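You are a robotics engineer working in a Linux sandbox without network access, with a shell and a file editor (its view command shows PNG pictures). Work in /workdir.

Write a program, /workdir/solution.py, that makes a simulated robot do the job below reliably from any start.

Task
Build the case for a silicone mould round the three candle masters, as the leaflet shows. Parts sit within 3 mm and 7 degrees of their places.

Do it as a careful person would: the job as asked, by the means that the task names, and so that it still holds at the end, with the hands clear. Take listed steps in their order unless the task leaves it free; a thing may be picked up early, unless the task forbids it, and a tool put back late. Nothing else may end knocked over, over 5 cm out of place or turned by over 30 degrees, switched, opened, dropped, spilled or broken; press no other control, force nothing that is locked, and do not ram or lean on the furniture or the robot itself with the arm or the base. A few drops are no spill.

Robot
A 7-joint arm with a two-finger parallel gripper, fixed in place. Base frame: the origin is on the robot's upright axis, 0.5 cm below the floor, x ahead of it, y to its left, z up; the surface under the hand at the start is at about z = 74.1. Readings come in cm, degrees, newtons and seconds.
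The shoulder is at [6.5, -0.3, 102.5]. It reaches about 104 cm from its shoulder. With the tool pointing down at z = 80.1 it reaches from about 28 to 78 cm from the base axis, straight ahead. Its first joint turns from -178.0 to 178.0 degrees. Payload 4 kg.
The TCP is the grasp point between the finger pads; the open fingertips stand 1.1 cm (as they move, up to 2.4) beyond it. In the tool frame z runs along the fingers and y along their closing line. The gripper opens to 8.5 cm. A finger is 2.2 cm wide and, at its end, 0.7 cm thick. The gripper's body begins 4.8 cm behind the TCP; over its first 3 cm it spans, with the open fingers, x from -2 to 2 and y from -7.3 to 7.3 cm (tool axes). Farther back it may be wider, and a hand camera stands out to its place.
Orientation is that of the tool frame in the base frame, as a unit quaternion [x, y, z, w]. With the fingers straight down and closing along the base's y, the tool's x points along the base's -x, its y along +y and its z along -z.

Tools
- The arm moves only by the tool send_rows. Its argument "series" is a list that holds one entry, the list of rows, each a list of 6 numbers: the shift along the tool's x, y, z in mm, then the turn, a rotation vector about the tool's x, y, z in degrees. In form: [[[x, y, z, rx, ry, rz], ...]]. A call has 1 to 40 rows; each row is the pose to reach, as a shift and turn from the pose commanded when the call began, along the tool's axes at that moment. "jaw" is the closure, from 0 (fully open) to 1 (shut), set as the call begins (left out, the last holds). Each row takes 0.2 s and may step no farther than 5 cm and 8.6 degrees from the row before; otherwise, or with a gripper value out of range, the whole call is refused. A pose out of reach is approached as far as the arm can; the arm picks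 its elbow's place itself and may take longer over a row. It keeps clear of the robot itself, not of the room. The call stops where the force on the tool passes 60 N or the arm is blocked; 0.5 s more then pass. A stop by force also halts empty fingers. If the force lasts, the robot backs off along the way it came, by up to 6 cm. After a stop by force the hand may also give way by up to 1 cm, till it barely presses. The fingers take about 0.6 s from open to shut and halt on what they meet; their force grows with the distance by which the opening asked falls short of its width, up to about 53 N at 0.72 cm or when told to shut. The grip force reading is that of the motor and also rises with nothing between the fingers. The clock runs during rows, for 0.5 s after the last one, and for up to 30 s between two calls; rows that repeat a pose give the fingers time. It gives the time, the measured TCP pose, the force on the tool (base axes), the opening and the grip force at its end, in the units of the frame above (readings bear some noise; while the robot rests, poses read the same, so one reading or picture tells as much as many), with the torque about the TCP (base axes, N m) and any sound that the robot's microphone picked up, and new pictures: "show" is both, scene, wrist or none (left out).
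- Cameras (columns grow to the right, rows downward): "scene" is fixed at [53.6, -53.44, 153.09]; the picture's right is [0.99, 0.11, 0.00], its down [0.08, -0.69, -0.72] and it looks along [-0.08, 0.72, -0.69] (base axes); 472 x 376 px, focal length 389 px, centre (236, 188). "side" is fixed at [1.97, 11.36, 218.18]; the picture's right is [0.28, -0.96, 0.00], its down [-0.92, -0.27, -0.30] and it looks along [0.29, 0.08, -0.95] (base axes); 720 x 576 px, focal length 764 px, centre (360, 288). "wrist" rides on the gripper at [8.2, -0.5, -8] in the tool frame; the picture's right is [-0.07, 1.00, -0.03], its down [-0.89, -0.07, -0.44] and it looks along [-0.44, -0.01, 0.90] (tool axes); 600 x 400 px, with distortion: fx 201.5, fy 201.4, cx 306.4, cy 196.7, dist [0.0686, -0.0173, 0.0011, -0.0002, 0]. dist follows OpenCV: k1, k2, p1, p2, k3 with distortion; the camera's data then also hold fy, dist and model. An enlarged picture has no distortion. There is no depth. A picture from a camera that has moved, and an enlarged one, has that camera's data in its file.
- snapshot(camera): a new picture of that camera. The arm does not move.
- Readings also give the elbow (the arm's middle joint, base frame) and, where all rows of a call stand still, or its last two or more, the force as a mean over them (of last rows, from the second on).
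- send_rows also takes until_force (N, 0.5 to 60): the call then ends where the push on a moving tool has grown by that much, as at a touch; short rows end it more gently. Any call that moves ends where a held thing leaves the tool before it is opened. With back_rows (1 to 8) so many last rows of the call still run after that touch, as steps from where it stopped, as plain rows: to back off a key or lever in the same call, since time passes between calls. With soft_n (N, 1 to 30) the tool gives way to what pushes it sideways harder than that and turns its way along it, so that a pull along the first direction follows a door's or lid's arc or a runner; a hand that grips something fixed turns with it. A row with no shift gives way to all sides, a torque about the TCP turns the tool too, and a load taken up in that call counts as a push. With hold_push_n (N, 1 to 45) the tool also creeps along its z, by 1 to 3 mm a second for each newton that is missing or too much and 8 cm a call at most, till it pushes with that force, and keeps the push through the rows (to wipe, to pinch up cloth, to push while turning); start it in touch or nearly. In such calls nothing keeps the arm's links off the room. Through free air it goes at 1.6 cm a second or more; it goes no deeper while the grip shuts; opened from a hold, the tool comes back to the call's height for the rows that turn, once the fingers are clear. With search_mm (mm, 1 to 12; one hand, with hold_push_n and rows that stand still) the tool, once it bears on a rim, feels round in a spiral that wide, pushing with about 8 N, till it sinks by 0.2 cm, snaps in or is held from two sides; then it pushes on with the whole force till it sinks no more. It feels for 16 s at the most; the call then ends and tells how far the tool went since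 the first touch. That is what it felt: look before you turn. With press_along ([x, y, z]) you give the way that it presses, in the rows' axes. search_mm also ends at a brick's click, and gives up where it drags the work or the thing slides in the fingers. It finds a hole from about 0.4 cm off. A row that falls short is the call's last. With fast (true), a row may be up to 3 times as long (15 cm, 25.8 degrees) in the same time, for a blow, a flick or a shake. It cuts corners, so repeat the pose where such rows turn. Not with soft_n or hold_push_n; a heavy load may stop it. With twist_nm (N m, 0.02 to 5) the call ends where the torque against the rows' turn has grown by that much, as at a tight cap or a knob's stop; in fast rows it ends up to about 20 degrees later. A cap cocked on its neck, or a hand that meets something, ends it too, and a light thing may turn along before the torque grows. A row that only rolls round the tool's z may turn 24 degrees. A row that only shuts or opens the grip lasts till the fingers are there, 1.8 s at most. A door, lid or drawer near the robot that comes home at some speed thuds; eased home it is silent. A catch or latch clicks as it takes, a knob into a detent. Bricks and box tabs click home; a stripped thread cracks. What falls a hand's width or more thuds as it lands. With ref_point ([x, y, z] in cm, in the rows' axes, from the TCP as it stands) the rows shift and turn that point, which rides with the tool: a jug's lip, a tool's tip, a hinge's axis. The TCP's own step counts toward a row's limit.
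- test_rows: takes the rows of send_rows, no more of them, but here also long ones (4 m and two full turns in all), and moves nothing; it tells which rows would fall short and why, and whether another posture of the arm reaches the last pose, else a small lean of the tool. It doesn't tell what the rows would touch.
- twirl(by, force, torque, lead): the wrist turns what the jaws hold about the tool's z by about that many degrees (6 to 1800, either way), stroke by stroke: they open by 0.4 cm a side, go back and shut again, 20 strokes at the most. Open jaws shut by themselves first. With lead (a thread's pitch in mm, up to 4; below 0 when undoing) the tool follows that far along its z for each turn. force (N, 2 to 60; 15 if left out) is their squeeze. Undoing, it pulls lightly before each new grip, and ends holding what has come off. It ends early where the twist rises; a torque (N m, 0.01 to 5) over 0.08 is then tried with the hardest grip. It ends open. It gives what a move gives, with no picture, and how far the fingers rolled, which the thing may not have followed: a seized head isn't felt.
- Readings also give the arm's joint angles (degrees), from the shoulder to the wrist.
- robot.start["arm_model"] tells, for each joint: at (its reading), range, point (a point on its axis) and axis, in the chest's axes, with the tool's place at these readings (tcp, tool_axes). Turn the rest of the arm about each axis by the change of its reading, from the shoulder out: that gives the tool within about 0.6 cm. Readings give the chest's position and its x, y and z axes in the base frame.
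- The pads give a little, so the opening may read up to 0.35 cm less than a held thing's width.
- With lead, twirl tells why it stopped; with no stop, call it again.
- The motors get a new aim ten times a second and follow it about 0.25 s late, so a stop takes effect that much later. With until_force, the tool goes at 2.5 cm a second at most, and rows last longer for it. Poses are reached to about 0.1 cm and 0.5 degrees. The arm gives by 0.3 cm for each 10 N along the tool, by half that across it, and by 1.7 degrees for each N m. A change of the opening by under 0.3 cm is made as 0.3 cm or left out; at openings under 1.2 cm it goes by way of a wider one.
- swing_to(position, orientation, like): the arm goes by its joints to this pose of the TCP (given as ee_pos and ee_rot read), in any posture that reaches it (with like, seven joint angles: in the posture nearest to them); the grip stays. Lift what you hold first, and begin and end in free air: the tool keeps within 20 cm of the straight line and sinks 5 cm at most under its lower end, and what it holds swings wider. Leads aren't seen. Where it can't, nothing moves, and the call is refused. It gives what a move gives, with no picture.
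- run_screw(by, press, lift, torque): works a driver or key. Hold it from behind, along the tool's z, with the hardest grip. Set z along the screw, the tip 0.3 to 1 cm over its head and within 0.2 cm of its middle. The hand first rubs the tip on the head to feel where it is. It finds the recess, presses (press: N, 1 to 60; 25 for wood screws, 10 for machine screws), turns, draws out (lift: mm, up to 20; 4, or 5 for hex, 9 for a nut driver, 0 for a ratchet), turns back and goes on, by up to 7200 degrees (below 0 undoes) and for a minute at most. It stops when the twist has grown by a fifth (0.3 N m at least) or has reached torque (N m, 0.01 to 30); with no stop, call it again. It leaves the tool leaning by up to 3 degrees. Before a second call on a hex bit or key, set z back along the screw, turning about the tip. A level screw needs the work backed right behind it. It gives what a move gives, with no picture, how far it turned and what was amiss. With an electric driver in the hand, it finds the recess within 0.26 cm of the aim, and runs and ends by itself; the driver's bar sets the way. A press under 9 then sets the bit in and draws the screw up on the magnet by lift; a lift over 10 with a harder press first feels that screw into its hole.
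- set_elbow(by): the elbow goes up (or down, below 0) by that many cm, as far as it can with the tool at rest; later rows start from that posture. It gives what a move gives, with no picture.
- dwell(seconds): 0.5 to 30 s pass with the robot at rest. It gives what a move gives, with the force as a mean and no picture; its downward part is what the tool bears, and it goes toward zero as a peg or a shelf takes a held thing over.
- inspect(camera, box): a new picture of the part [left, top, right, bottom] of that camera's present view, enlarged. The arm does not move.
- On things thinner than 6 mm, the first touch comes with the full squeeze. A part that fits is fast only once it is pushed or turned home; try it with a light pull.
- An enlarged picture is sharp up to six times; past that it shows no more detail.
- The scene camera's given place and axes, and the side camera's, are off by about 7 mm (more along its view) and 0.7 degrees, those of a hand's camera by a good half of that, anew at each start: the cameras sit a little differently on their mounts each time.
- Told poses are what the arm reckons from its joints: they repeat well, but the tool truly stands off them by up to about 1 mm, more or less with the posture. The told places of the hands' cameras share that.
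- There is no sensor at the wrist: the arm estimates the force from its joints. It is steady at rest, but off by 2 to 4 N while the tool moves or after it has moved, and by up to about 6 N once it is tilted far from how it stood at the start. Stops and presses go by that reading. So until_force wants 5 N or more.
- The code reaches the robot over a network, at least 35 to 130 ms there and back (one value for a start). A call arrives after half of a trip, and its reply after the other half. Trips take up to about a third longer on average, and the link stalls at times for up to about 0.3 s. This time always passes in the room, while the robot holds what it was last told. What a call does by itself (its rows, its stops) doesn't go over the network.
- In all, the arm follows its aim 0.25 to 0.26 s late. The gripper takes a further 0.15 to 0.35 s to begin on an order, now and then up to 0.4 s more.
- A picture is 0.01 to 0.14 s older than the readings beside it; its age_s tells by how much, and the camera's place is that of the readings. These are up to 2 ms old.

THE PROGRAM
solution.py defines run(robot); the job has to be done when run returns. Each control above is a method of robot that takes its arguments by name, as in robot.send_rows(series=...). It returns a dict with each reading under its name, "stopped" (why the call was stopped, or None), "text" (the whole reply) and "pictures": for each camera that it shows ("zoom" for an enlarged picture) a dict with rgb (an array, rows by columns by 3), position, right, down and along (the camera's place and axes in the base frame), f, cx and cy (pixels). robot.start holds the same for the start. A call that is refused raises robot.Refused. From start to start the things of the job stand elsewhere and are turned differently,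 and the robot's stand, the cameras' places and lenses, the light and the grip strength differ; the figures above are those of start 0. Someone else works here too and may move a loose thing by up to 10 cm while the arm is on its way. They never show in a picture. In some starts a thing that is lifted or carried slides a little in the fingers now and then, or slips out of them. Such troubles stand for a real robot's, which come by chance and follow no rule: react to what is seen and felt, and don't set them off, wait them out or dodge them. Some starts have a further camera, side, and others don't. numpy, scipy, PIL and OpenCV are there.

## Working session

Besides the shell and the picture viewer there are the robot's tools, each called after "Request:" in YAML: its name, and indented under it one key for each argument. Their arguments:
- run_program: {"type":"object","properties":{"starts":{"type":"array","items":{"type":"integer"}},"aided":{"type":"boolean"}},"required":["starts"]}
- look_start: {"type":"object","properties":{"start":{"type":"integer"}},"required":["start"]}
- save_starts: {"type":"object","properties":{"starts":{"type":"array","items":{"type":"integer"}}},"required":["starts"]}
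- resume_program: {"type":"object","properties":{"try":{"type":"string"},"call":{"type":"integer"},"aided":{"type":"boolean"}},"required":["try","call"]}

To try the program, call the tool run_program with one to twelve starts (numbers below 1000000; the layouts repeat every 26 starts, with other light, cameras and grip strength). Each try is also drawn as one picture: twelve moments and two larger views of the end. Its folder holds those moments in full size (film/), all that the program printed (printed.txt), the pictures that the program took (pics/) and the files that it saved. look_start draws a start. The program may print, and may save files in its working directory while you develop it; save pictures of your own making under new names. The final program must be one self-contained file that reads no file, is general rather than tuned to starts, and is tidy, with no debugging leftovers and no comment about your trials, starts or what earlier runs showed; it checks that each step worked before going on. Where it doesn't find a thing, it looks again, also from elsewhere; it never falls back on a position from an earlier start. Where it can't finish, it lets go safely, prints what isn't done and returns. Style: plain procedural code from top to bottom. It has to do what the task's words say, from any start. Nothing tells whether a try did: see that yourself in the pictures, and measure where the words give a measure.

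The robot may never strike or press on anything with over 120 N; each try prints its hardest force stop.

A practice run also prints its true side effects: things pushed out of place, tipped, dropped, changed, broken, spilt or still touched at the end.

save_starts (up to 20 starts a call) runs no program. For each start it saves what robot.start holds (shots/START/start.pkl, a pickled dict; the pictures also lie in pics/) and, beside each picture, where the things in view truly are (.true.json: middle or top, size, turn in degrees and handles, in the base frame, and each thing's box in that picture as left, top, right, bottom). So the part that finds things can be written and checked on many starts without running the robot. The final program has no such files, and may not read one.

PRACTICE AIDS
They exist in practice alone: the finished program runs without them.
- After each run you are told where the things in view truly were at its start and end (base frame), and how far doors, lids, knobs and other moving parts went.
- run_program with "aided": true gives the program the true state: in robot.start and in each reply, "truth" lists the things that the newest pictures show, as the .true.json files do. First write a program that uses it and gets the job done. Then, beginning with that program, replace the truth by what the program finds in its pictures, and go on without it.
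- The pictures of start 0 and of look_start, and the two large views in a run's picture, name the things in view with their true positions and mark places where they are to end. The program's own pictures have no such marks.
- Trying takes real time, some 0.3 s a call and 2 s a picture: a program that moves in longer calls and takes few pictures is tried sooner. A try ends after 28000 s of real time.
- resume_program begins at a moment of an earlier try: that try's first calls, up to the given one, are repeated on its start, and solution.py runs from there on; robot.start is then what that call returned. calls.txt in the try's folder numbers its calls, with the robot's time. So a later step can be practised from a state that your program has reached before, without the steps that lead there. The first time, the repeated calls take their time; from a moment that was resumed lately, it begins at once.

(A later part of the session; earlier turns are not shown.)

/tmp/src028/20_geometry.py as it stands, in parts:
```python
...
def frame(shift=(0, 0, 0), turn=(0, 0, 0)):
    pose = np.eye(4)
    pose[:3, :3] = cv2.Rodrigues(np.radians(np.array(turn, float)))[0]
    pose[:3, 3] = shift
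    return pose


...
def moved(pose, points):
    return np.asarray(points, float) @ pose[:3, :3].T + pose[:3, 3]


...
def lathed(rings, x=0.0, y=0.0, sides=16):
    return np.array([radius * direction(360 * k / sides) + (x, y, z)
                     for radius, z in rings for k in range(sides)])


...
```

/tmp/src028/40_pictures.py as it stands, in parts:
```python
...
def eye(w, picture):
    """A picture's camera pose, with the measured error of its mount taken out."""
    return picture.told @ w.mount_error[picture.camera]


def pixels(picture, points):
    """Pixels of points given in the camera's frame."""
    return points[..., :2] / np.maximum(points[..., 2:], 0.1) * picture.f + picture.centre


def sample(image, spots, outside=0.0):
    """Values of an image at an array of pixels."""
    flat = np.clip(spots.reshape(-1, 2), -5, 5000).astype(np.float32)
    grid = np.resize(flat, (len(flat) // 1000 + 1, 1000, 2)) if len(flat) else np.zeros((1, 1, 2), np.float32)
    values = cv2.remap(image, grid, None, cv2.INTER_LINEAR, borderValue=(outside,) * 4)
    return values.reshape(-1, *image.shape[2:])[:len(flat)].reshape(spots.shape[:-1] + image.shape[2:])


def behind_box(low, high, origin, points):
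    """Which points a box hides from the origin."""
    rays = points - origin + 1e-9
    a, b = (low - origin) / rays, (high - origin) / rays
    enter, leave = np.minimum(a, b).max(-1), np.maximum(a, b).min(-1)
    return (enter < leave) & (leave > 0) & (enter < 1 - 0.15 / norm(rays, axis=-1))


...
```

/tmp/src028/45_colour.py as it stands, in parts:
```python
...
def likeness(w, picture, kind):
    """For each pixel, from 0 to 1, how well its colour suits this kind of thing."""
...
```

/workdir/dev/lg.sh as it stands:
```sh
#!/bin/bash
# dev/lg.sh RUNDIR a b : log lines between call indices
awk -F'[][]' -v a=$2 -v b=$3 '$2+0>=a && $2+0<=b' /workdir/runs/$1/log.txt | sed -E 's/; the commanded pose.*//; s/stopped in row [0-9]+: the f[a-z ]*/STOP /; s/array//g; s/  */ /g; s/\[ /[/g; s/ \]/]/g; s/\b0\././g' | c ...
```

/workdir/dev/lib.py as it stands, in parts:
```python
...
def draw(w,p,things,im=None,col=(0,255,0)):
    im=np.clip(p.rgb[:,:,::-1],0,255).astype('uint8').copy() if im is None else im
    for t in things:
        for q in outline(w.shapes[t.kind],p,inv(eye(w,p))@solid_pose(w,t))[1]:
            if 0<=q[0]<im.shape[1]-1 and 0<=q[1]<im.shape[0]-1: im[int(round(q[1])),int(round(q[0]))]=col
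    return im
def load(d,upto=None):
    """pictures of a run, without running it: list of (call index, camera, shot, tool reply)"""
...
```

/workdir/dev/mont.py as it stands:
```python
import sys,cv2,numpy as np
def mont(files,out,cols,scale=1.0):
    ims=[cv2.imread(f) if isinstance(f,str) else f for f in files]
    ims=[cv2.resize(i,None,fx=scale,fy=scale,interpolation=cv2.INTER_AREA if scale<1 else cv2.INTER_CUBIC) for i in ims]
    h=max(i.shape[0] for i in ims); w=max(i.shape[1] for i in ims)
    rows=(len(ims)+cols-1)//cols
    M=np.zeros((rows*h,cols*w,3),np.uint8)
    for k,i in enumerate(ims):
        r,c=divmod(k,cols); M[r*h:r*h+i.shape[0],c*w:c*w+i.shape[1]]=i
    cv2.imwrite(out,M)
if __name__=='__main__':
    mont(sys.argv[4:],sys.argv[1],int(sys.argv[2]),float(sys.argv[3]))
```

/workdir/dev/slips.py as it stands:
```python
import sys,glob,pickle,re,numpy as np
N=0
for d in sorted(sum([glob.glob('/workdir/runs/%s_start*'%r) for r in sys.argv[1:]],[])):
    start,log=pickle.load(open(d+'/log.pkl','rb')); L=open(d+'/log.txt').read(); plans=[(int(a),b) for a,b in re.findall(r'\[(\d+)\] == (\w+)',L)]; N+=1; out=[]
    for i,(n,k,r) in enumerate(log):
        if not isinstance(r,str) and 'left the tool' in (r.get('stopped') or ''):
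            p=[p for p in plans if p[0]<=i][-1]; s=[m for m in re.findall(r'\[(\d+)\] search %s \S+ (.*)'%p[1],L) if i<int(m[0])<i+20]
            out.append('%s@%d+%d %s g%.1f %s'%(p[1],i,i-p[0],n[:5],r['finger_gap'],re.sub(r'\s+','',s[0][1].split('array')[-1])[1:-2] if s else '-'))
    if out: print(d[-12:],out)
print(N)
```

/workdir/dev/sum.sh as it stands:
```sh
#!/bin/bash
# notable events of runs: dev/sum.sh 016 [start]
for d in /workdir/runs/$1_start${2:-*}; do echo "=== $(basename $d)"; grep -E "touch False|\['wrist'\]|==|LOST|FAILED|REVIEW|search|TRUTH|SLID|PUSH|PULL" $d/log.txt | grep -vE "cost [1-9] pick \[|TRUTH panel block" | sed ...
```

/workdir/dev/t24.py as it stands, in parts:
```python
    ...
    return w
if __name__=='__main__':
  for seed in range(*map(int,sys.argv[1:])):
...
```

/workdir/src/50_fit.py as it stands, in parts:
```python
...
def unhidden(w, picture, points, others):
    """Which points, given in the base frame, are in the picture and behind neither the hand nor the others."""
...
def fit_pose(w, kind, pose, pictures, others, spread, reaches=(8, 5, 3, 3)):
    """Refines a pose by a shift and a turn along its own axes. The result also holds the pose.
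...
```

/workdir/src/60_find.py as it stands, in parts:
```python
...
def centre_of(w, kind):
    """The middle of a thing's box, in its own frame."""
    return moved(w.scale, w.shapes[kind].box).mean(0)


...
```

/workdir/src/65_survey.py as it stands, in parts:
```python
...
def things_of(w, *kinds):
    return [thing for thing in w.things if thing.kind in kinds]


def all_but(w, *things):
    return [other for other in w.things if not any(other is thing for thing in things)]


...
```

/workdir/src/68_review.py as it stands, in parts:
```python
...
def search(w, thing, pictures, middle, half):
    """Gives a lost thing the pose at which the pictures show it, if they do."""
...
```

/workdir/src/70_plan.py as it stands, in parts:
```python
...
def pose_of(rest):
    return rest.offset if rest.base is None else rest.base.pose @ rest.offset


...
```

```bash
cd /workdir; dev/sum.sh 032 270 60; grep -n "post" runs/032_start270/log.txt | cut -c1-150 | head -40; python3 dev/slips.py 032
```

```text
=== 032_start270
[128] GRASP FAILED row 9: SLIP 0.0 11.76
[131] REVIEW [28.55 30.81 86.39]
[141] search post 0.87 (([28.5 , 22.81, 75.65]), ([-0.01, 1. , 0.01]))
[142] TRUTH corner post [28.4, 22.8, 75.7] 11.0 90 z0 0.1
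[142] == post 228.7 cost 18 pick [45. -7.] put [-45. 0.] x1.7 w2.1 r35 -> seat
[152] hold SLID [-1.53 -0.32 0.1 ] [-4.2 20.39 -7.24] [119 0] [186 0] 
[158] hold SLID [ 2.11 -0.03 -0.45] [ -0.57 -19.39 -0.38] [134 96] [194 141] 
[169] REVIEW [58.03 26.22 75.43]
[178] search post 0.8 (([57.14, 29.21, 77.37]), ([-0.97, -0.26, 0.01]))
[179] TRUTH corner post [57.0, 30.2, 77.3] 13.0 90 z0 1.7
[179] == post 299.2 cost 21 pick [-41. 8.] put [47. -0.] x-1.8 w2.1 r60 -> seat
[182] REVIEW [56.02 33.41 77.18]
[192] == post 321.4 cost 23 pick [50. -4.] put [-37. -0.] x1.5 w2.1 r60 -> seat
[203] hold SLID [-0.37 0.01 -0.25] [ 0.31 -2.24 0.89] [106 30] [149 32] 
[217] hold SLID [-0.11 -0.02 -2.24] [-0.24 0.21 0.92] [122 84] [139 98] 
[344] hold SLID [-0.33 -0.01 0.06] [-0.07 3.88 0.02] [ 99 200] [111 202] rolled
[369] hold SLID [-0.48 -0.01 -0.44] [0.1 4.02 0.02] [143 159] [147 177] rolled
[531] == tie 771.9 cost 1 pick held put [-0. -0.] x0.0 w2.1 r53 -> seat
[575] == tie 800.3 cost 12 pick held put [-1. -0.] x0.0 w2.1 r53 -> TABLE[0. 0. 1.]
[640] == tie 864.6 cost 1 pick held put [0. 0.] x0.1 w2.1 r53 -> seat
[684] == tie 892.5 cost 12 pick held put [-0. -0.] x0.1 w2.1 r53 -> TABLE[0. 0. 1.]
[749] == tie 960.3 cost 1 pick held put [-0. -0.] x0.0 w2.1 r53 -> seat
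[793] == tie 990.5 cost 12 pick held put [-0. -0.] x0.1 w2.1 r53 -> TABLE[0. 0. 1.]
[814] hold SLID [-0.15 -0.04 -1.02] [ 0.2 0.58 -0.03] [96 97] [120 104] 
[859] == tie 1057.3 cost 1 pick held put [-0. 0.] x0.1 w2.1 r53 -> seat
[903] == tie 1084.8 cost 12 pick held put [-1. -0.] x0.2 w2.1 r53 -> TABLE[0. 0. 1.]
[968] == tie 1152.1 cost 1 pick held put [-0. -0.] x0.1 w2.1 r53 -> seat
[1012] == tie 1180.5 cost 12 pick held put [-0. 0.] x0.1 w2.1 r53 -> TABLE[0. 0. 1.]
30:[120] == post 194.1 cost 2 pick [0. 0.] put [0. 0.] x0.0 w2.1 r38 -> seat
31:[123] confirm post [-0.03  0.03  0.01 -0.   -0.17 -2.8 ] [167 208] [177 211]
32:[126] still post [-0.03  0.02 -0.01 -0.05 -0.2   0.83] [150] [171]
39:[141] confirm post [-0.08  0.01 -0.   -0.04 -0.04 -1.57] [12 19 31  7] [146  53 136 145]
41:[141] search post 0.87 (array([28.5 , 22.81, 75.65]), array([-0.01,  1.  ,  0.01]))
42:[142] TRUTH corner post [28.4, 22.8, 75.7] 11.0 90 z0 0.1
43:[142] == post 228.7 cost 18 pick [45. -7.] put [-45.   0.] x1.7 w2.1 r35 -> seat
44:[145] confirm post [-0.03 -0.02 -0.07  0.08 -0.17  0.09] [205 172] [214 174]
45:[148] still post [-0.01 -0.01 -0.02  0.32 -0.19 -0.39] [142] [165]
52:[169] confirm post [0.14 0.02 0.   0.1  0.03 2.32] [45 77] [177 122]
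59:[178] confirm post [-0.06 -0.06 -0.    0.08  0.01 -0.03] [57 74 50 44 72] [130 139 134 135 122]
60:[178] confirm post [ 0.03 -0.04  0.03 -0.05 -0.08  0.72] [196 143 154 167 160] [205 150 178 174 163]
61:[178] still post [ 0.03 -0.01  0.08 -0.02  0.    0.27] [123   0  95 158 181] [142   0 100 170 187]
62:[178] still post [ 0.03 -0.16  0.08 -0.23 -0.2  -0.42] [ 0  0  0 83 86] [ 0  0  0 95 86]
65:[178] search post 0.8 (array([57.14, 29.21, 77.37]), array([-0.97, -0.26,  0.01]))
66:[179] TRUTH corner post [57.0, 30.2, 77.3] 13.0 90 z0 1.7
68:[179] == post 299.2 cost 21 pick [-41.   8.] put [47. -0.] x-1.8 w2.1 r60 -> seat
69:[182] confirm post [ 0.17 -0.07 -0.17 -0.04  0.36  0.03] [89 97] [167 122]
75:[191] confirm post [-0.21  0.04  0.26 -0.07 -0.17 -0.07] [195 179  87  91 223] [257 217 121 124 253]
76:[191] still post [ 0.04 -0.04  0.03 -0.48 -0.26  1.01] [  0   0  11 148 124] [  0   0  15 154 128]
77:[191] still post [ 0.08 -0.04  0.07 -0.06 -0.4   0.19] [ 0  0  0 91 72] [ 0  0  0 93 79]
79:[192] == post 321.4 cost 23 pick [50. -4.] put [-37.  -0.] x1.5 w2.1 r60 -> seat
80:[196] confirm post [-0.03  0.03 -0.04  0.03 -0.75  0.01] [ 96 137] [164 174]
81:[199] still post [ 0.2   0.   -0.09  0.01  0.77  7.09] [178] [210]
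91:[228] confirm post [0.24 0.11 0.   0.05 0.05 1.24] [137  87] [178 123]
92:[228] == post 379.9 cost 2 pick [0. 0.] put [ 0. -0.] x0.0 w2.1 r52 -> seat
93:[231] confirm post [-0.02  0.01  0.   -0.24 -0.12 -0.21] [166 245] [177 253]
94:[234] still post [-0.01  0.01 -0.01  0.07 -0.06 -0.28] [158] [167]
111:[274] confirm post [-0.08 -0.07  0.03  0.02 -0.15  0.15] [140 122] [155 122]
112:[274] == post 431.1 cost 2 pick [0. 0.] put [ 0. -0.] x0.0 w2.1 r52 -> seat
113:[277] confirm post [-0.06  0.03  0.01  0.07 -0.09 -0.76] [165 178] [177 183]
114:[280] still post [-0.04 -0.04 -0.04  0.04 -0.23 -0.13] [155] [167]
119:[296] confirm post [-0.03  0.01  0.01 -0.08 -0.07  0.56] [139 122] [155 125]
120:[296] == post 462.9 cost 2 pick [0. 0.] put [ 0. -0.] x0.0 w2.1 r60 -> seat
121:[299] confirm post [-0.07  0.04  0.01  0.07 -0.08  0.57] [174 162] [185 162]
122:[302] still post [-0.04 -0.01 -0.07  0.04 -0.15  0.21] [153] [170]
127:[318] confirm post [ 0.    0.03  0.   -0.05 -0.09  0.34] [136 109] [155 109]
032_start270 ['post@127+7 send_ g0.0 [-0.01,1.,0.01]']
032_start273 ['short@281+7 send_ g0.0 [0.,-0.06,1.]']
12
```

View /workdir/runs/032_start270/film.png

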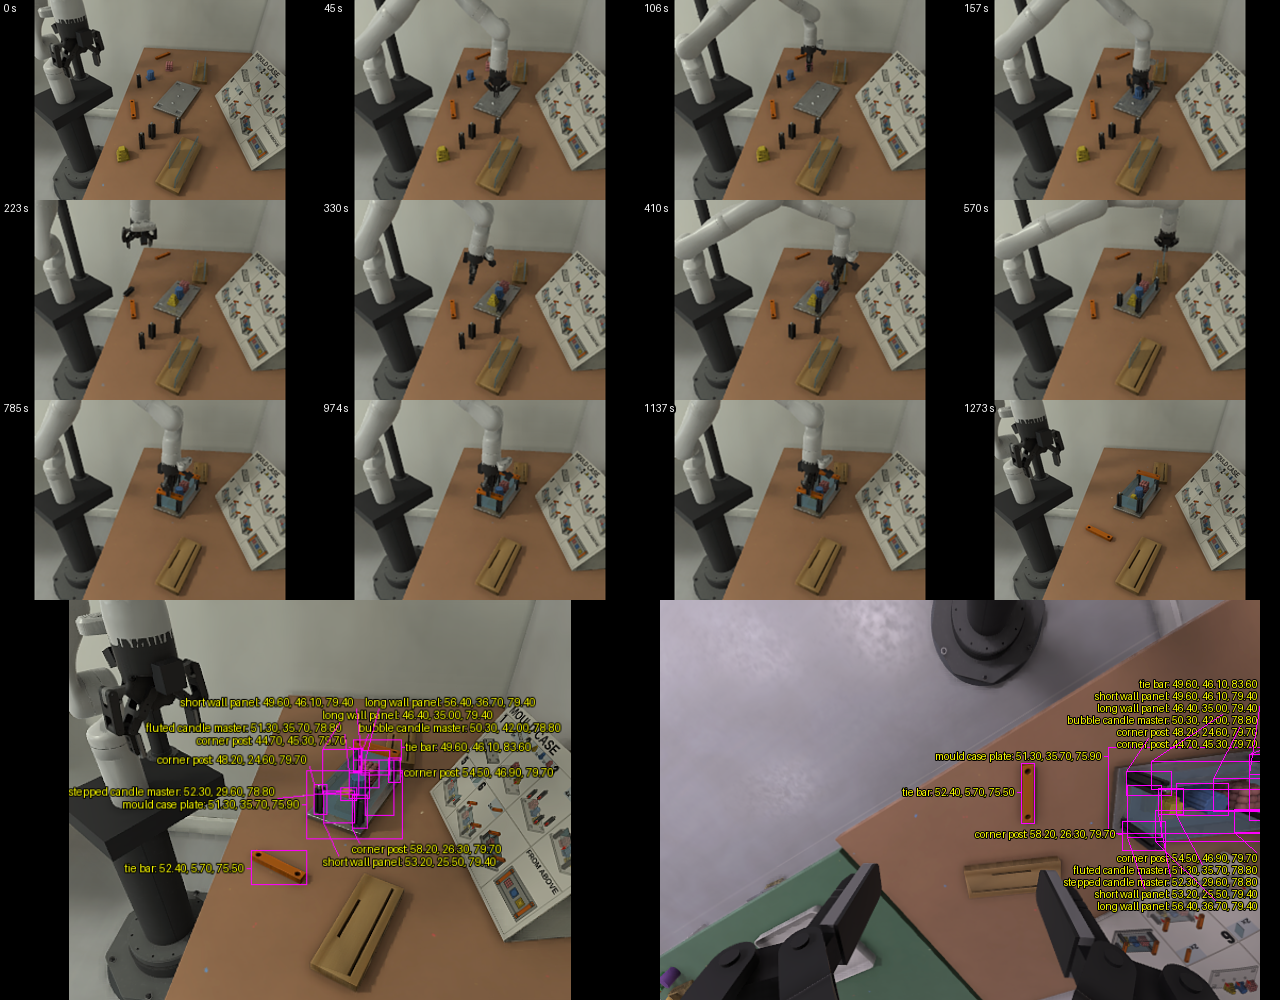

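```bash
cd /workdir && dev/lg.sh 032_start270 148 275 | cut -c1-150; dev/lg.sh 032_start270 478 535 | grep -v hold | cut -c1-120; python3 - <<'E'
import pickle,numpy as np
s,l=pickle.load(open('runs/032_start270/log.pkl','rb'))
last=None
for i,(n,k,r) in enumerate(l):
    if isinstance(r,str): continue
    for t in r.get('truth') or []:
        if 'post' in t['name'] and np.linalg.norm(np.subtract(t['centre'][:2],(58.2,26.3)))<5:
            x=(t['centre'],t['yaw'],t['tilt'],t['foot_top_z'])
            if x!=last: print(i,x); last=x
E
python3 dev/t14.py 032_start270 158 209 217 488 494 500
```

```text
[148] still post [-.01 -.01 -.02 .32 -.19 -.39] [142] [165]
[152] hold SLID [-1.53 -.32 .1] [-4.2 20.39 -7.24] [119 0] [186 0] 
[156] base [.02 -.03 -.01 -.01] [113] [116]
[158] hold SLID [2.11 -.03 -.45] [-.57 -19.39 -.38] [134 96] [194 141] 
[160] base [.01 -.07 -. -.02] [61] [64]
[162] hold [.06 .01 -.01] [.22 .24 -.04] [145 84] [195 145] 
[164] down STOP [.08 -.1 -.05] [.1, .3, 3.3] 2.24
[169] confirm post [.14 .02 . .1 .03 2.32] [45 77] [177 122]
[169] REVIEW [58.03 26.22 75.43]
[178] confirm plate [.02 . . . . -.] [227 131 194 222 256] [227 132 194 222 256]
[178] still block [-.07 -.08 .05 -.03 .16 .12] [25 22 20 46 26] [25 31 24 47 26]
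[178] still bubble [.03 .01 .06 -.11 .11 .54] [30 67 30 111 54] [31 71 34 128 54]
[178] confirm fluted [.01 -.02 .04 .01 .06 .17] [146 135 116 126 125] [153 158 133 146 131]
[178] confirm stepped [.06 -.03 .04 -.05 .01 .17] [115 103 117 121 96] [127 105 135 150 96]
[178] confirm post [-.06 -.06 -. .08 .01 -.03] [57 74 50 44 72] [130 139 134 135 122]
[178] confirm post [.03 -.04 .03 -.05 -.08 .72] [196 143 154 167 160] [205 150 178 174 163]
[178] still post [.03 -.01 .08 -.02 . .27] [123 0 95 158 181] [142 0 100 170 187]
[178] still post [.03 -.16 .08 -.23 -.2 -.42] [0 0 0 83 86] [0 0 0 95 86]
[178] still short [-.02 -.03 -.05 -.15 -.26 -.27] [0 0 0 5 25] [0 0 0 5 25]
[178] still tie [.05 -.01 -.16 .37 .88 .38] [136 0 117 87 0] [156 0 156 114 0]
[178] search post .8 (([57.14, 29.21, 77.37]), ([-.97, -.26, .01]))
[179] TRUTH corner post [57.0, 30.2, 77.3] 13.0 90 z0 1.7
[179] TRUTH panel block [47.2, 64.2, 75.7] -62.0 0 z0 .1
[179] == post 299.2 cost 21 pick [-41. 8.] put [47. -.] x-1.8 w2.1 r60 -> seat
[182] confirm post [.17 -.07 -.17 -.04 .36 .03] [89 97] [167 122]
[182] REVIEW [56.02 33.41 77.18]
[191] confirm plate [-.01 .01 . . . -.01] [288 206 298 300 279] [288 208 299 303 279]
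[191] confirm bubble [.02 .04 .01 -.02 .05 .39] [101 141 100 157 96] [104 157 110 176 96]
[191] confirm fluted [.01 -.02 .04 .02 .06 .17] [123 142 134 127 137] [143 150 157 138 142]
[191] confirm stepped [.04 -.01 .05 -.04 -.1 .22] [117 67 152 115 129] [119 70 162 125 129]
[191] confirm post [-.21 .04 .26 -.07 -.17 -.07] [195 179 87 91 223] [257 217 121 124 253]
[191] still post [.04 -.04 .03 -.48 -.26 1.01] [0 0 11 148 124] [0 0 15 154 128]
[191] still post [.08 -.04 .07 -.06 -.4 .19] [0 0 0 91 72] [0 0 0 93 79]
[191] still tie [-. .05 -.07 .12 .27 .] [40 0 96 78 0] [41 0 156 86 0]
[192] == post 321.4 cost 23 pick [50. -4.] put [-37. -.] x1.5 w2.1 r60 -> seat
[196] confirm post [-.03 .03 -.04 .03 -.75 .01] [96 137] [164 174]
[199] still post [.2 . -.09 .01 .77 7.09] [178] [210]
[203] hold SLID [-.37 .01 -.25] [.31 -2.24 .89] [106 30] [149 32] 
[209] base [-.03 .03 .01 -.06] [61] [61]
[211] hold [-.04 -.07 .] [-.18 .15 .21] [104 125] [142 144] 
[213] down STOP [-.11 -.05 1.04] [1.9, .3, 3.7] 2.12
[215] base [-.03 .03 .01 -.06] [61] [61]
[217] hold SLID [-.11 -.02 -2.24] [-.24 .21 .92] [122 84] [139 98] 
[219] base [-.02 .03 .01 -.04] [62] [62]
[221] hold [-. . .02] [.01 -.01 .22] [118 102] [181 150] 
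[223] down [.16 .16 -.62] [-.5, -.7, 1.2] 2.12
[228] confirm post [.24 .11 . .05 .05 1.24] [137 87] [178 123]
[228] == post 379.9 cost 2 pick [. .] put [. -.] x0.0 w2.1 r52 -> seat
[231] confirm post [-.02 .01 . -.24 -.12 -.21] [166 245] [177 253]
[234] still post [-.01 .01 -.01 .07 -.06 -.28] [158] [167]
[238] hold [-.02 -.04 .] [-.06 .06 -.09] [78 60] [86 60] 
[241] base [.02 -.04 -.02 -.08] [122] [122]
[243] hold [.02 -. .03] [-.06 .15 -.03] [80 69] [85 72] 
[245] down STOP [-.07 . .59] [.7, -.5, .7] 2.08
[247] base [.02 -.01 -.01 -.09] [121] [122]
[249] hold [.01 -. .02] [-.01 .15 -.] [82 66] [87 72] 
[251] down STOP [.01 .09 .75] [-.2, -1.3, .8] 2.08
[253] base [.03 -.01 -. -.09] [111] [122]
[255] hold [. -.01 .01] [-.04 .11 -.01] [88 67] [98 72] 
[257] down STOP [-.09 -.03 .6] [.8, -.8, 1.5] 2.08
[259] base [.03 -.02 -. -.1] [112] [122]
[261] hold [. .01 .01] [.09 .06 .04] [93 70] [105 72] 
[263] down STOP [.38 -.02 .86] [-.7, -.8, 2.3] 2.08
[265] base [.04 -. -. -.1] [110] [121]
[267] hold [. . .02] [-.02 .13 .01] [87 72] [115 72] 
[269] down STOP [-.16 -.07 .07] [.5, -1.2, 3.5] 2.08
[274] confirm post [-.08 -.07 .03 .02 -.15 .15] [140 122] [155 122]
[274] == post 431.1 cost 2 pick [. .] put [. -.] x0.0 w2.1 r52 -> seat
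[479] confirm tie [-.17 -.15 -.01 -.06 -.06 -.68] [134 145] [156 156]
[482] still tie [-.14 .04 -.05 .2 .08 -.01] [133] [156]
[490] base [-.03 -.03 -.01 .02] [149] [150]
[494] down STOP [.1 -.01 1.] [-.8, .6, -.1] 2.08
[496] base [-.03 -.03 -.01 .01] [150] [151]
[500] down STOP [-.03 .18 .98] [-.1, -.7, 2.9] 2.08
[502] base [-.01 -.04 -.01 .03] [150] [151]
[506] down STOP [.04 -.19 1.] [.6, -1.2, 3.3] 2.08
[508] base [-.01 -.04 -.01 .03] [150] [151]
[512] down STOP [.11 .02 .98] [.2, -.7, .3] 2.08
[514] base [-.02 -.06 -.01 .03] [150] [151]
[518] down STOP [-.08 .07 1.02] [.0, -.8, 2.2] 2.08
[520] base [-.02 -.03 -. .03] [151] [152]
[524] down STOP [.02 .2 1.03] [1.4, 1.3, 2.0] 2.08
[526] base [-.03 -.05 -. .01] [150] [151]
[530] down STOP [-.07 -.25 1.] [.9, -.9, .9] 2.08
[531] == tie 771.9 cost 1 pick held put [-. -.] x0.0 w2.1 r53 -> seat
[534] base [-.01 -.04 -.01 .02] [149] [150]
153 ([58.3, 26.2, 90.6], 22.0, 21, [86.2, 94.9])
154 ([58.2, 26.1, 81.2], 22.0, 21, [76.8, 85.5])
155 ([58.2, 26.1, 81.2], 22.0, 21, [76.8, 85.6])
158 ([58.3, 25.8, 82.2], 24.0, 2, [78.0, 86.4])
162 ([58.2, 25.6, 81.7], 24.0, 2, [77.5, 86.0])
163 ([58.2, 25.7, 80.5], 21.0, 3, [76.2, 84.8])
164 ([58.4, 26.8, 80.3], 15.0, 18, [75.8, 84.7])
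165 ([57.0, 30.2, 77.3], 13.0, 90, [76.3, 78.4])
199 ([57.6, 30.5, 77.3], 0.0, 90, [76.2, 78.4])
200 ([57.9, 30.5, 87.5], 0.0, 90, [86.5, 88.6])
201 ([57.9, 30.5, 87.6], 0.0, 90, [86.5, 88.6])
206 ([58.1, 26.2, 89.5], 101.0, 180, [85.3, 93.7])
207 ([58.0, 26.2, 80.1], 101.0, 180, [75.9, 84.3])
210 ([58.1, 26.2, 80.1], 101.0, 180, [75.9, 84.3])
211 ([58.0, 26.2, 79.8], 100.0, 180, [75.6, 84.0])
212 ([58.1, 26.3, 79.7], 100.0, 179, [75.5, 83.9])
213 ([58.0, 26.1, 80.2], 100.0, 180, [76.0, 84.4])
215 ([58.0, 26.2, 80.2], 100.0, 180, [76.0, 84.4])
217 ([57.9, 26.2, 82.4], 99.0, 179, [78.2, 86.6])
221 ([57.9, 26.0, 82.1], 99.0, 180, [77.9, 86.2])
222 ([57.9, 26.0, 80.2], 99.0, 179, [76.0, 84.4])
223 ([57.8, 26.0, 79.7], 98.0, 180, [75.5, 83.9])
224 ([57.7, 26.0, 79.7], 98.0, 180, [75.5, 83.8])
338 ([57.7, 25.9, 79.7], 98.0, 179, [75.4, 83.9])
339 ([57.7, 26.0, 79.7], 98.0, 180, [75.5, 83.8])
424 ([57.7, 26.0, 79.7], 98.0, 180, [75.5, 83.9])
425 ([57.7, 26.0, 79.7], 98.0, 180, [75.5, 83.8])
430 ([57.7, 26.0, 79.7], 98.0, 180, [75.5, 83.9])
431 ([57.7, 26.0, 79.7], 98.0, 180, [75.5, 83.8])
436 ([57.7, 26.0, 79.7], 98.0, 180, [75.5, 83.9])
437 ([57.8, 26.0, 79.7], 98.0, 180, [75.5, 83.8])
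448 ([57.8, 26.1, 79.7], 97.0, 180, [75.5, 83.8])
499 ([57.9, 26.1, 79.7], 97.0, 180, [75.5, 83.9])
500 ([57.8, 26.1, 79.7], 97.0, 180, [75.5, 83.8])
505 ([57.8, 26.1, 79.7], 97.0, 180, [75.5, 83.9])
506 ([57.8, 26.1, 79.7], 97.0, 180, [75.5, 83.8])
517 ([57.9, 26.2, 79.7], 97.0, 179, [75.5, 83.9])
518 ([57.8, 26.2, 79.7], 97.0, 180, [75.5, 83.8])
523 ([57.9, 26.1, 79.7], 97.0, 180, [75.5, 83.8])
524 ([57.8, 26.2, 79.7], 97.0, 180, [75.5, 83.8])
529 ([57.8, 26.1, 79.7], 97.0, 180, [75.5, 83.8])
530 ([57.8, 26.2, 79.7], 97.0, 180, [75.5, 83.8])
537 ([57.9, 26.1, 79.7], 97.0, 180, [75.5, 83.9])
538 ([57.8, 26.2, 79.7], 97.0, 180, [75.5, 83.8])
549 ([57.9, 26.2, 79.7], 97.0, 180, [75.5, 83.9])
550 ([57.9, 26.2, 79.7], 97.0, 180, [75.5, 83.8])
573 ([57.9, 26.2, 79.7], 97.0, 180, [75.5, 83.9])
574 ([57.9, 26.2, 79.7], 97.0, 180, [75.5, 83.8])
602 ([57.9, 26.2, 79.7], 97.0, 180, [75.5, 83.9])
603 ([57.9, 26.2, 79.7], 97.0, 180, [75.5, 83.8])
608 ([57.9, 26.2, 79.7], 97.0, 180, [75.5, 83.9])
609 ([57.9, 26.2, 79.7], 97.0, 180, [75.5, 83.8])
614 ([57.9, 26.2, 79.7], 97.0, 180, [75.5, 83.9])
615 ([57.9, 26.2, 79.7], 97.0, 180, [75.5, 83.8])
638 ([58.0, 26.2, 79.7], 97.0, 180, [75.5, 83.9])
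639 ([57.9, 26.2, 79.7], 97.0, 180, [75.5, 83.8])
646 ([57.9, 26.2, 79.7], 97.0, 180, [75.5, 83.9])
647 ([57.9, 26.2, 79.7], 97.0, 180, [75.5, 83.8])
664 ([58.0, 26.2, 79.7], 97.0, 180, [75.5, 83.9])
665 ([58.0, 26.2, 79.7], 97.0, 180, [75.5, 83.8])
682 ([58.0, 26.2, 79.7], 97.0, 179, [75.4, 83.9])
683 ([58.0, 26.2, 79.7], 97.0, 180, [75.5, 83.8])
711 ([58.0, 26.2, 79.7], 97.0, 180, [75.5, 83.9])
712 ([58.0, 26.2, 79.7], 97.0, 180, [75.5, 83.8])
729 ([58.0, 26.2, 79.7], 97.0, 179, [75.4, 83.9])
730 ([58.0, 26.2, 79.7], 97.0, 180, [75.5, 83.8])
761 ([58.0, 26.2, 79.7], 97.0, 180, [75.5, 83.9])
762 ([58.0, 26.2, 79.7], 97.0, 180, [75.5, 83.8])
774 ([58.0, 26.3, 79.7], 97.0, 180, [75.5, 83.8])
785 ([58.1, 26.3, 79.7], 96.0, 180, [75.5, 83.8])
786 ([58.0, 26.3, 79.7], 97.0, 180, [75.5, 83.8])
791 ([58.0, 26.2, 79.7], 96.0, 180, [75.5, 83.9])
792 ([58.0, 26.3, 79.7], 96.0, 180, [75.5, 83.8])
821 ([58.1, 26.3, 79.7], 96.0, 180, [75.5, 83.9])
822 ([58.0, 26.3, 79.7], 96.0, 180, [75.5, 83.8])
827 ([58.0, 26.2, 79.7], 96.0, 180, [75.5, 83.8])
828 ([58.0, 26.3, 79.7], 96.0, 180, [75.5, 83.8])
833 ([58.1, 26.3, 79.7], 97.0, 180, [75.5, 83.9])
834 ([58.1, 26.3, 79.7], 97.0, 180, [75.5, 83.8])
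839 ([58.0, 26.2, 79.7], 97.0, 179, [75.5, 83.9])
840 ([58.1, 26.3, 79.7], 97.0, 180, [75.5, 83.8])
845 ([58.1, 26.3, 79.7], 96.0, 180, [75.5, 83.9])
846 ([58.1, 26.3, 79.7], 96.0, 180, [75.5, 83.8])
851 ([58.1, 26.3, 79.7], 97.0, 180, [75.5, 83.8])
857 ([58.1, 26.2, 79.7], 96.0, 180, [75.5, 83.9])
858 ([58.1, 26.3, 79.7], 96.0, 180, [75.5, 83.8])
865 ([58.1, 26.3, 79.7], 96.0, 179, [75.5, 83.9])
866 ([58.1, 26.3, 79.7], 96.0, 180, [75.5, 83.8])
871 ([58.1, 26.3, 79.7], 96.0, 179, [75.5, 83.9])
872 ([58.1, 26.3, 79.7], 96.0, 180, [75.5, 83.8])
966 ([58.2, 26.3, 79.7], 96.0, 180, [75.5, 83.9])
967 ([58.1, 26.3, 79.7], 96.0, 180, [75.5, 83.8])
974 ([58.1, 26.3, 79.7], 96.0, 180, [75.5, 83.9])
975 ([58.1, 26.3, 79.7], 96.0, 180, [75.5, 83.8])
980 ([58.2, 26.3, 79.7], 96.0, 180, [75.5, 83.8])
981 ([58.1, 26.3, 79.7], 96.0, 180, [75.5, 83.8])
986 ([58.2, 26.3, 79.7], 96.0, 180, [75.5, 83.8])
1045 ([58.2, 26.3, 79.7], 96.0, 180, [75.5, 83.9])
1046 ([58.2, 26.3, 79.7], 96.0, 180, [75.5, 83.8])
1051 ([58.2, 26.3, 79.7], 96.0, 180, [75.5, 83.9])
1052 ([58.2, 26.3, 79.7], 96.0, 180, [75.5, 83.8])
1063 ([58.2, 26.4, 79.7], 96.0, 180, [75.5, 83.8])
1064 ([58.2, 26.3, 79.7], 96.0, 180, [75.5, 83.8])
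1075 ([58.2, 26.4, 79.7], 96.0, 180, [75.5, 83.9])
1076 ([58.2, 26.3, 79.7], 96.0, 180, [75.5, 83.8])Traceback (most recent call last):
  File "/workdir/dev/t14.py", line 12, in <module>
    w,P,err=state(sys.argv[1],n); P[1].told=err@P[1].told; w.held.pose=w.tool@w.grip.pose
            ~~~~~^^^^^^^^^^^^^^^
  File "/workdir/dev/t14.py", line 6, in state
    i,st,err=copy.deepcopy([h for h in H if h[0]+2==n][0]); w.things,w.held,w.grip=st; w.plate=things_of(w,'plate')[0]
                           ~~~~~~~~~~~~~~~~~~~~~~~~~~~^^^
IndexError: list index out of range
```

```bash
cd /workdir && cat dev/t23.py | head -40; cat > dev/t31.py <<'E'
from lib import *
import copy
d='032_start270'
w,pic,out,log=load(d)
def pics(a,b): return [pic(j) for j in range(len(out)) if a<=out[j][0]<b]
def rev(pose): return pose@frame((0,0,7.35*w.scale[2,2]),(180,0,0))
vars(w).update(pickle.load(open('runs/%s/wr182.pkl'%d,'rb'))); w.held=None
p=[t for t in things_of(w,'post') if t.begun][0]
ims=[]
for a,b in ((169,178),(180,182),(182,191),(194,196),(198,199),(226,228)):
    P=pics(a,b)
    if a==226: p.pose=min((pose_of(s) for s in w.seats if s.kind=='post'),key=lambda q:norm(q[:2,3]-(58,26)))
    R=[fit_pose(w,'post',q,P,all_but(w,p),(.5,.5,.5,5,5,5),(14,9,6,4,3)) for q in (p.pose,rev(p.pose))]
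    print(a,[(round(r.share,2),r.on_edge,r.in_view) for r in R])
    for k in P[:2]:
        im=draw(w,k,[SimpleNamespace(kind='post',pose=R[0].pose)],col=(0,0,255)); im=draw(w,k,[SimpleNamespace(kind='post',pose=R[1].pose)],im)
        c=pixels(k,moved(inv(eye(w,k)),moved(R[1].pose@w.scale,w.shapes['post'].box))); lo=(c.min(0)-40).clip(0).astype(int); hi=(c.max(0)+40).astype(int)
        im=im[lo[1]:hi[1],lo[0]:hi[0]]; s=330/max(im.shape[:2]); ims.append(cv2.resize(im,None,fx=s,fy=s,interpolation=cv2.INTER_AREA))
mont(ims,'pics/m1.png',4)
E
python3 dev/t31.py
```

```text
# replays all reviews of logged runs offline: what ends lost / where things are found
from lib import *
import lib,re
for d in sorted(sum([glob.glob('runs/%s*'%r) for r in sys.argv[1:]],[])):
    L=open(d+'/log.txt').read(); w,pic,out,log=load(d)
    for n,place in re.findall(r'\[(\d+)\] REVIEW \[(.*?)\]',L)[:3 if d[-3:] not in('246','251') else 1]:
        n=int(n); vars(w).update(pickle.load(open(d+'/wr%d.pkl'%n,'rb'))); end=int(re.findall(r'\[%d\] REVIEW.*\n\[(\d+)\]'%n,L)[0]); held=w.held; w.held=None
        P=[pic(j) for j in range(len(out)) if n<=out[j][0]<end]; w.held=held; lib.look_round=lambda *a:P; S=[]; lib.LOG=lambda *a:S.append(a); t0=time.time()
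        review(w,np.array(place.split(),float)); old=re.findall(r'\[%d\] search (\w+ [\d.]+) \(?(?:array\(\[(.*?)\]|False)'%end,L)
        low=min([a[3].sum()/a[4].sum() for a in S if a[0]=='confirm' and a[4].sum()>40 and not any(b[0]=='search' and b[1]==a[1] for b in S)]+[1])
        print(d[5:8],d[-3:],n,'low %.2f'%low,[t.kind for t in w.things if t.lost] or '',*['%s %.2f %s'%(a[1],a[2],a[3] and a[3][0]) for a in S if a[0]=='search'],old or '','%.0fs'%(time.time()-t0),flush=True)
169 [(np.float64(0.82), array([178, 202,  89, 127, 203]), array([216, 232, 126, 154, 243])), (np.float64(0.84), array([180, 200,  96,  96, 230]), array([211, 223, 135, 130, 252]))]
180 [(np.float64(0.9), array([190, 107]), array([211, 120])), (np.float64(0.96), array([197, 162]), array([209, 165]))]
182 [(np.float64(0.81), array([197, 185,  86,  94, 223]), array([257, 217, 121, 127, 253])), (np.float64(0.79), array([187, 171, 120,  86, 214]), array([254, 216, 147, 111, 252]))]
194 [(np.float64(0.74), array([178,  99]), array([213, 163])), (np.float64(0.79), array([209, 101]), array([225, 168]))]
198 [(np.float64(0.89), array([187]), array([211])), (np.float64(0.87), array([186]), array([215]))]
226 [(np.float64(0.88), array([164, 113]), array([185, 130])), (np.float64(0.88), array([165,  96]), array([175, 123]))]
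```

View /workdir/pics/m1.png

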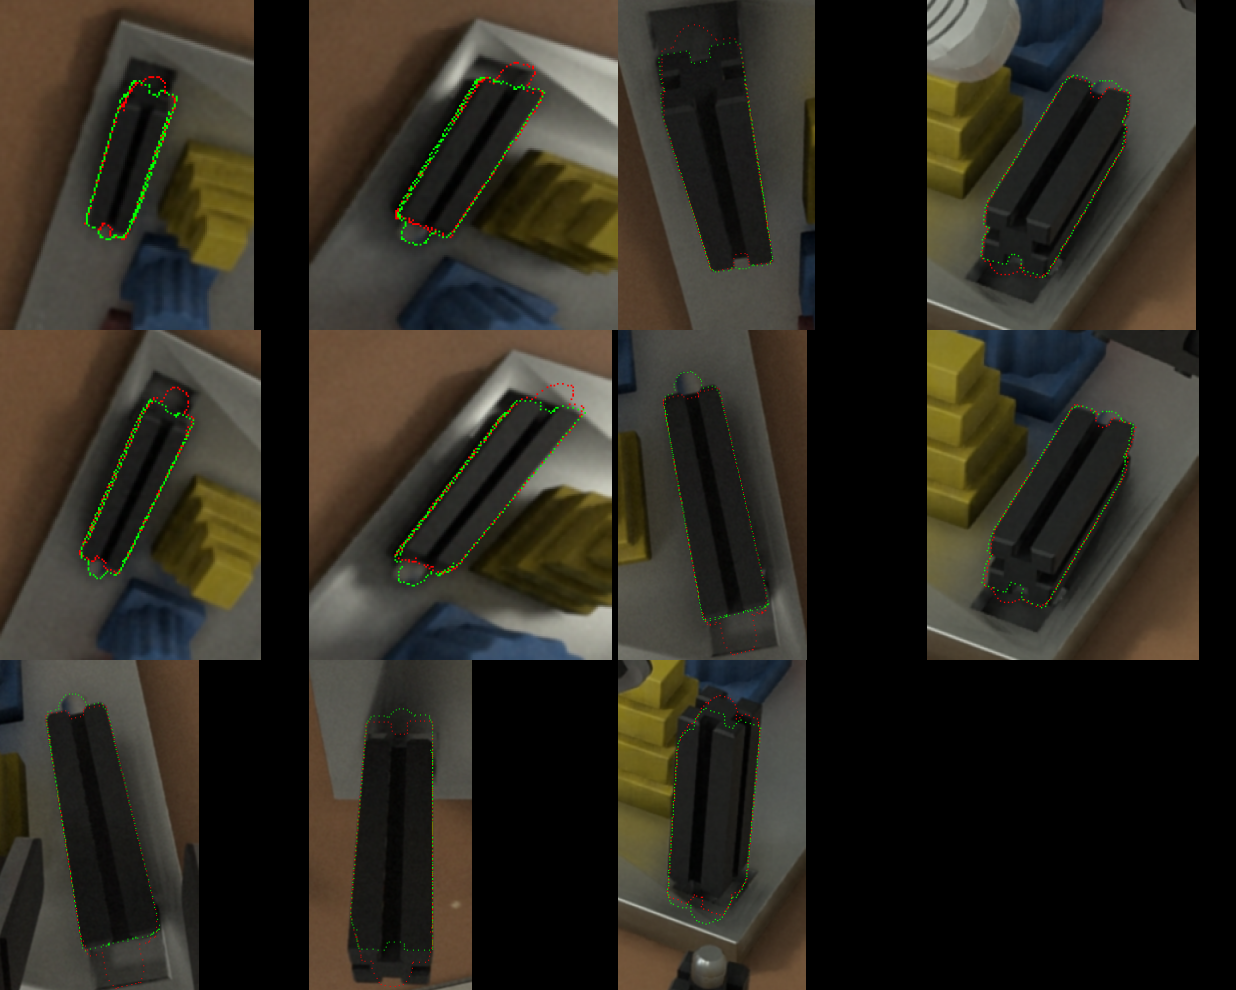

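```bash
cd /workdir && cat > dev/t32.py <<'E'
from lib import *
import re,os
def rev(w,pose): return pose@frame((0,0,7.4*w.scale[2,2]),(180,0,0))
def pin_shine(w,pose,pictures,others,verbose=False):
    body=SimpleNamespace()
    out=[]
    pin=moved(pose@w.scale,lathed([(0.3,7.8),(0.3,8.1)],sides=8)); core=moved(pose@w.scale,lathed([(0.7,2),(0.7,4),(0.7,6)],sides=8))
    for p in pictures:
        back=inv(pose@w.scale)
        k=unhidden(w,p,pin,others)&~behind_box(np.array([-1,-1,0]),np.array([1,1,7.4]),moved(back,eye(w,p)[:3,3]),moved(back,pin))
        a,b=[sample(p.rgb,pixels(p,moved(inv(eye(w,p)),x))) for x in (pin[k],core)]
        l=sample(likeness(w,p,'post'),pixels(p,moved(inv(eye(w,p)),pin[k]))); t=sample(likeness(w,p,'table'),pixels(p,moved(inv(eye(w,p)),pin[k])))
        out.append('%.1f/%.1f/%.1f'%(a.mean()/np.median(b),l.mean(),t.mean()) if k.sum()>3 else '-')
    return out
if __name__=='__main__':
  for f in sorted(glob.glob('runs/0[123]*/log.txt')):
    d=f[:-8]; L=open(f).read()
    for n,end in re.findall(r'\[(\d+)\] REVIEW.*\n\[(\d+)\]',L):
        m=re.search(r'\[%s\] search post ([\d.]+) \(array\(\[(.*?)\]\), array\(\[(.*?)\]'%end,L)
        if not m or abs(float(m[3].split(',')[2]))>.7 or not os.path.exists(d+'/wr%s.pkl'%n): continue
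        try:
            w,pic,out,log=load(d); vars(w).update(pickle.load(open(d+'/wr%s.pkl'%n,'rb'))); w.held=None
            P=[pic(j) for j in range(len(out)) if int(n)<=out[j][0]<int(end)]
            import lib; lib.LOG=lambda *a:0
            t=[t for t in things_of(w,'post') if t.lost][0]
            for x in w.things: x.seat=getattr(x,'seat',None)
            c=np.array(m[2].split(','),float); search(w,t,P,np.r_[c[:2],w.plate.pose[2,3]],12)
            tr=re.search(r'\[%d\] TRUTH corner post (.*)'%(int(end)+1),L)
            print(d[5:],n,moved(t.pose,centre_of(w,'post')).round(1),tr and tr[1]); print('    ',*pin_shine(w,t.pose,P,all_but(w,t)),' | ',*pin_shine(w,rev(w,t.pose),P,all_but(w,t)),flush=True)
        except Exception as e: print(d,n,repr(e)[:80])
E
timeout 550 python3 dev/t32.py
```

```text
runs/015_start22 237 IndexError('list index out of range')
runs/016_start32 212 IndexError('list index out of range')
runs/018_start0 411 IndexError('list index out of range')
024_start10 210 [33.4 33.9 75.8] [33.4, 33.9, 75.7] -133.0 90 z0 -0.0
     4.0/0.0/0.0 2.1/0.0/0.0 - 3.5/0.1/0.0  |  2.3/0.0/1.0 1.3/0.0/0.9 1.0/0.5/0.7 2.0/0.2/0.9
027_start233 161 [45.3 -9.9 76.9] [45.3, -9.9, 76.9] -84.0 90 z0 -0.0
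     4.9/0.0/0.0 - 3.0/0.0/0.0 4.4/0.0/0.0 4.3/0.0/0.0  |  1.9/0.0/1.0 2.2/0.0/1.0 1.4/0.0/1.0 2.2/0.0/1.0 1.8/0.4/1.0
runs/027_start233 570 IndexError('list index out of range')
027_start233 618 [ 49.9 -12.5  76.9] [50.0, -12.6, 76.9] -17.0 90 z0 -0.0
     2.0/0.1/0.0 2.2/0.0/0.0 2.7/0.1/0.0 2.3/0.0/0.0 -  |  1.8/0.0/1.0 2.5/0.0/0.9 3.1/0.0/1.0 2.2/0.0/1.0 1.3/0.4/0.7
029_start252 205 [61.9 32.  68.2] [61.7, 32.1, 68.3] 61.0 90 z0 0.0
     4.1/0.0/0.0 2.9/0.0/0.0 3.6/0.0/0.0 - 3.8/0.0/0.0  |  1.5/0.0/1.0 1.6/0.0/1.0 1.6/0.0/1.0 0.8/0.1/0.9 1.5/0.0/1.0
032_start270 131 [28.5 22.8 75.7] [28.4, 22.8, 75.7] 11.0 90 z0 0.1
     5.7/0.0/0.0 - 4.1/0.0/0.0 5.1/0.1/0.1  |  2.9/0.2/1.0 3.3/0.1/1.0 1.7/0.2/1.0 -
032_start270 169 [57.1 29.2 77.4] [57.0, 30.2, 77.3] 13.0 90 z0 1.7
     0.8/1.0/0.0 0.9/1.0/0.0 2.0/1.0/0.0 2.8/0.7/0.0 0.8/1.0/0.0  |  - 2.0/0.5/0.0 - 3.6/0.6/0.0 -
```

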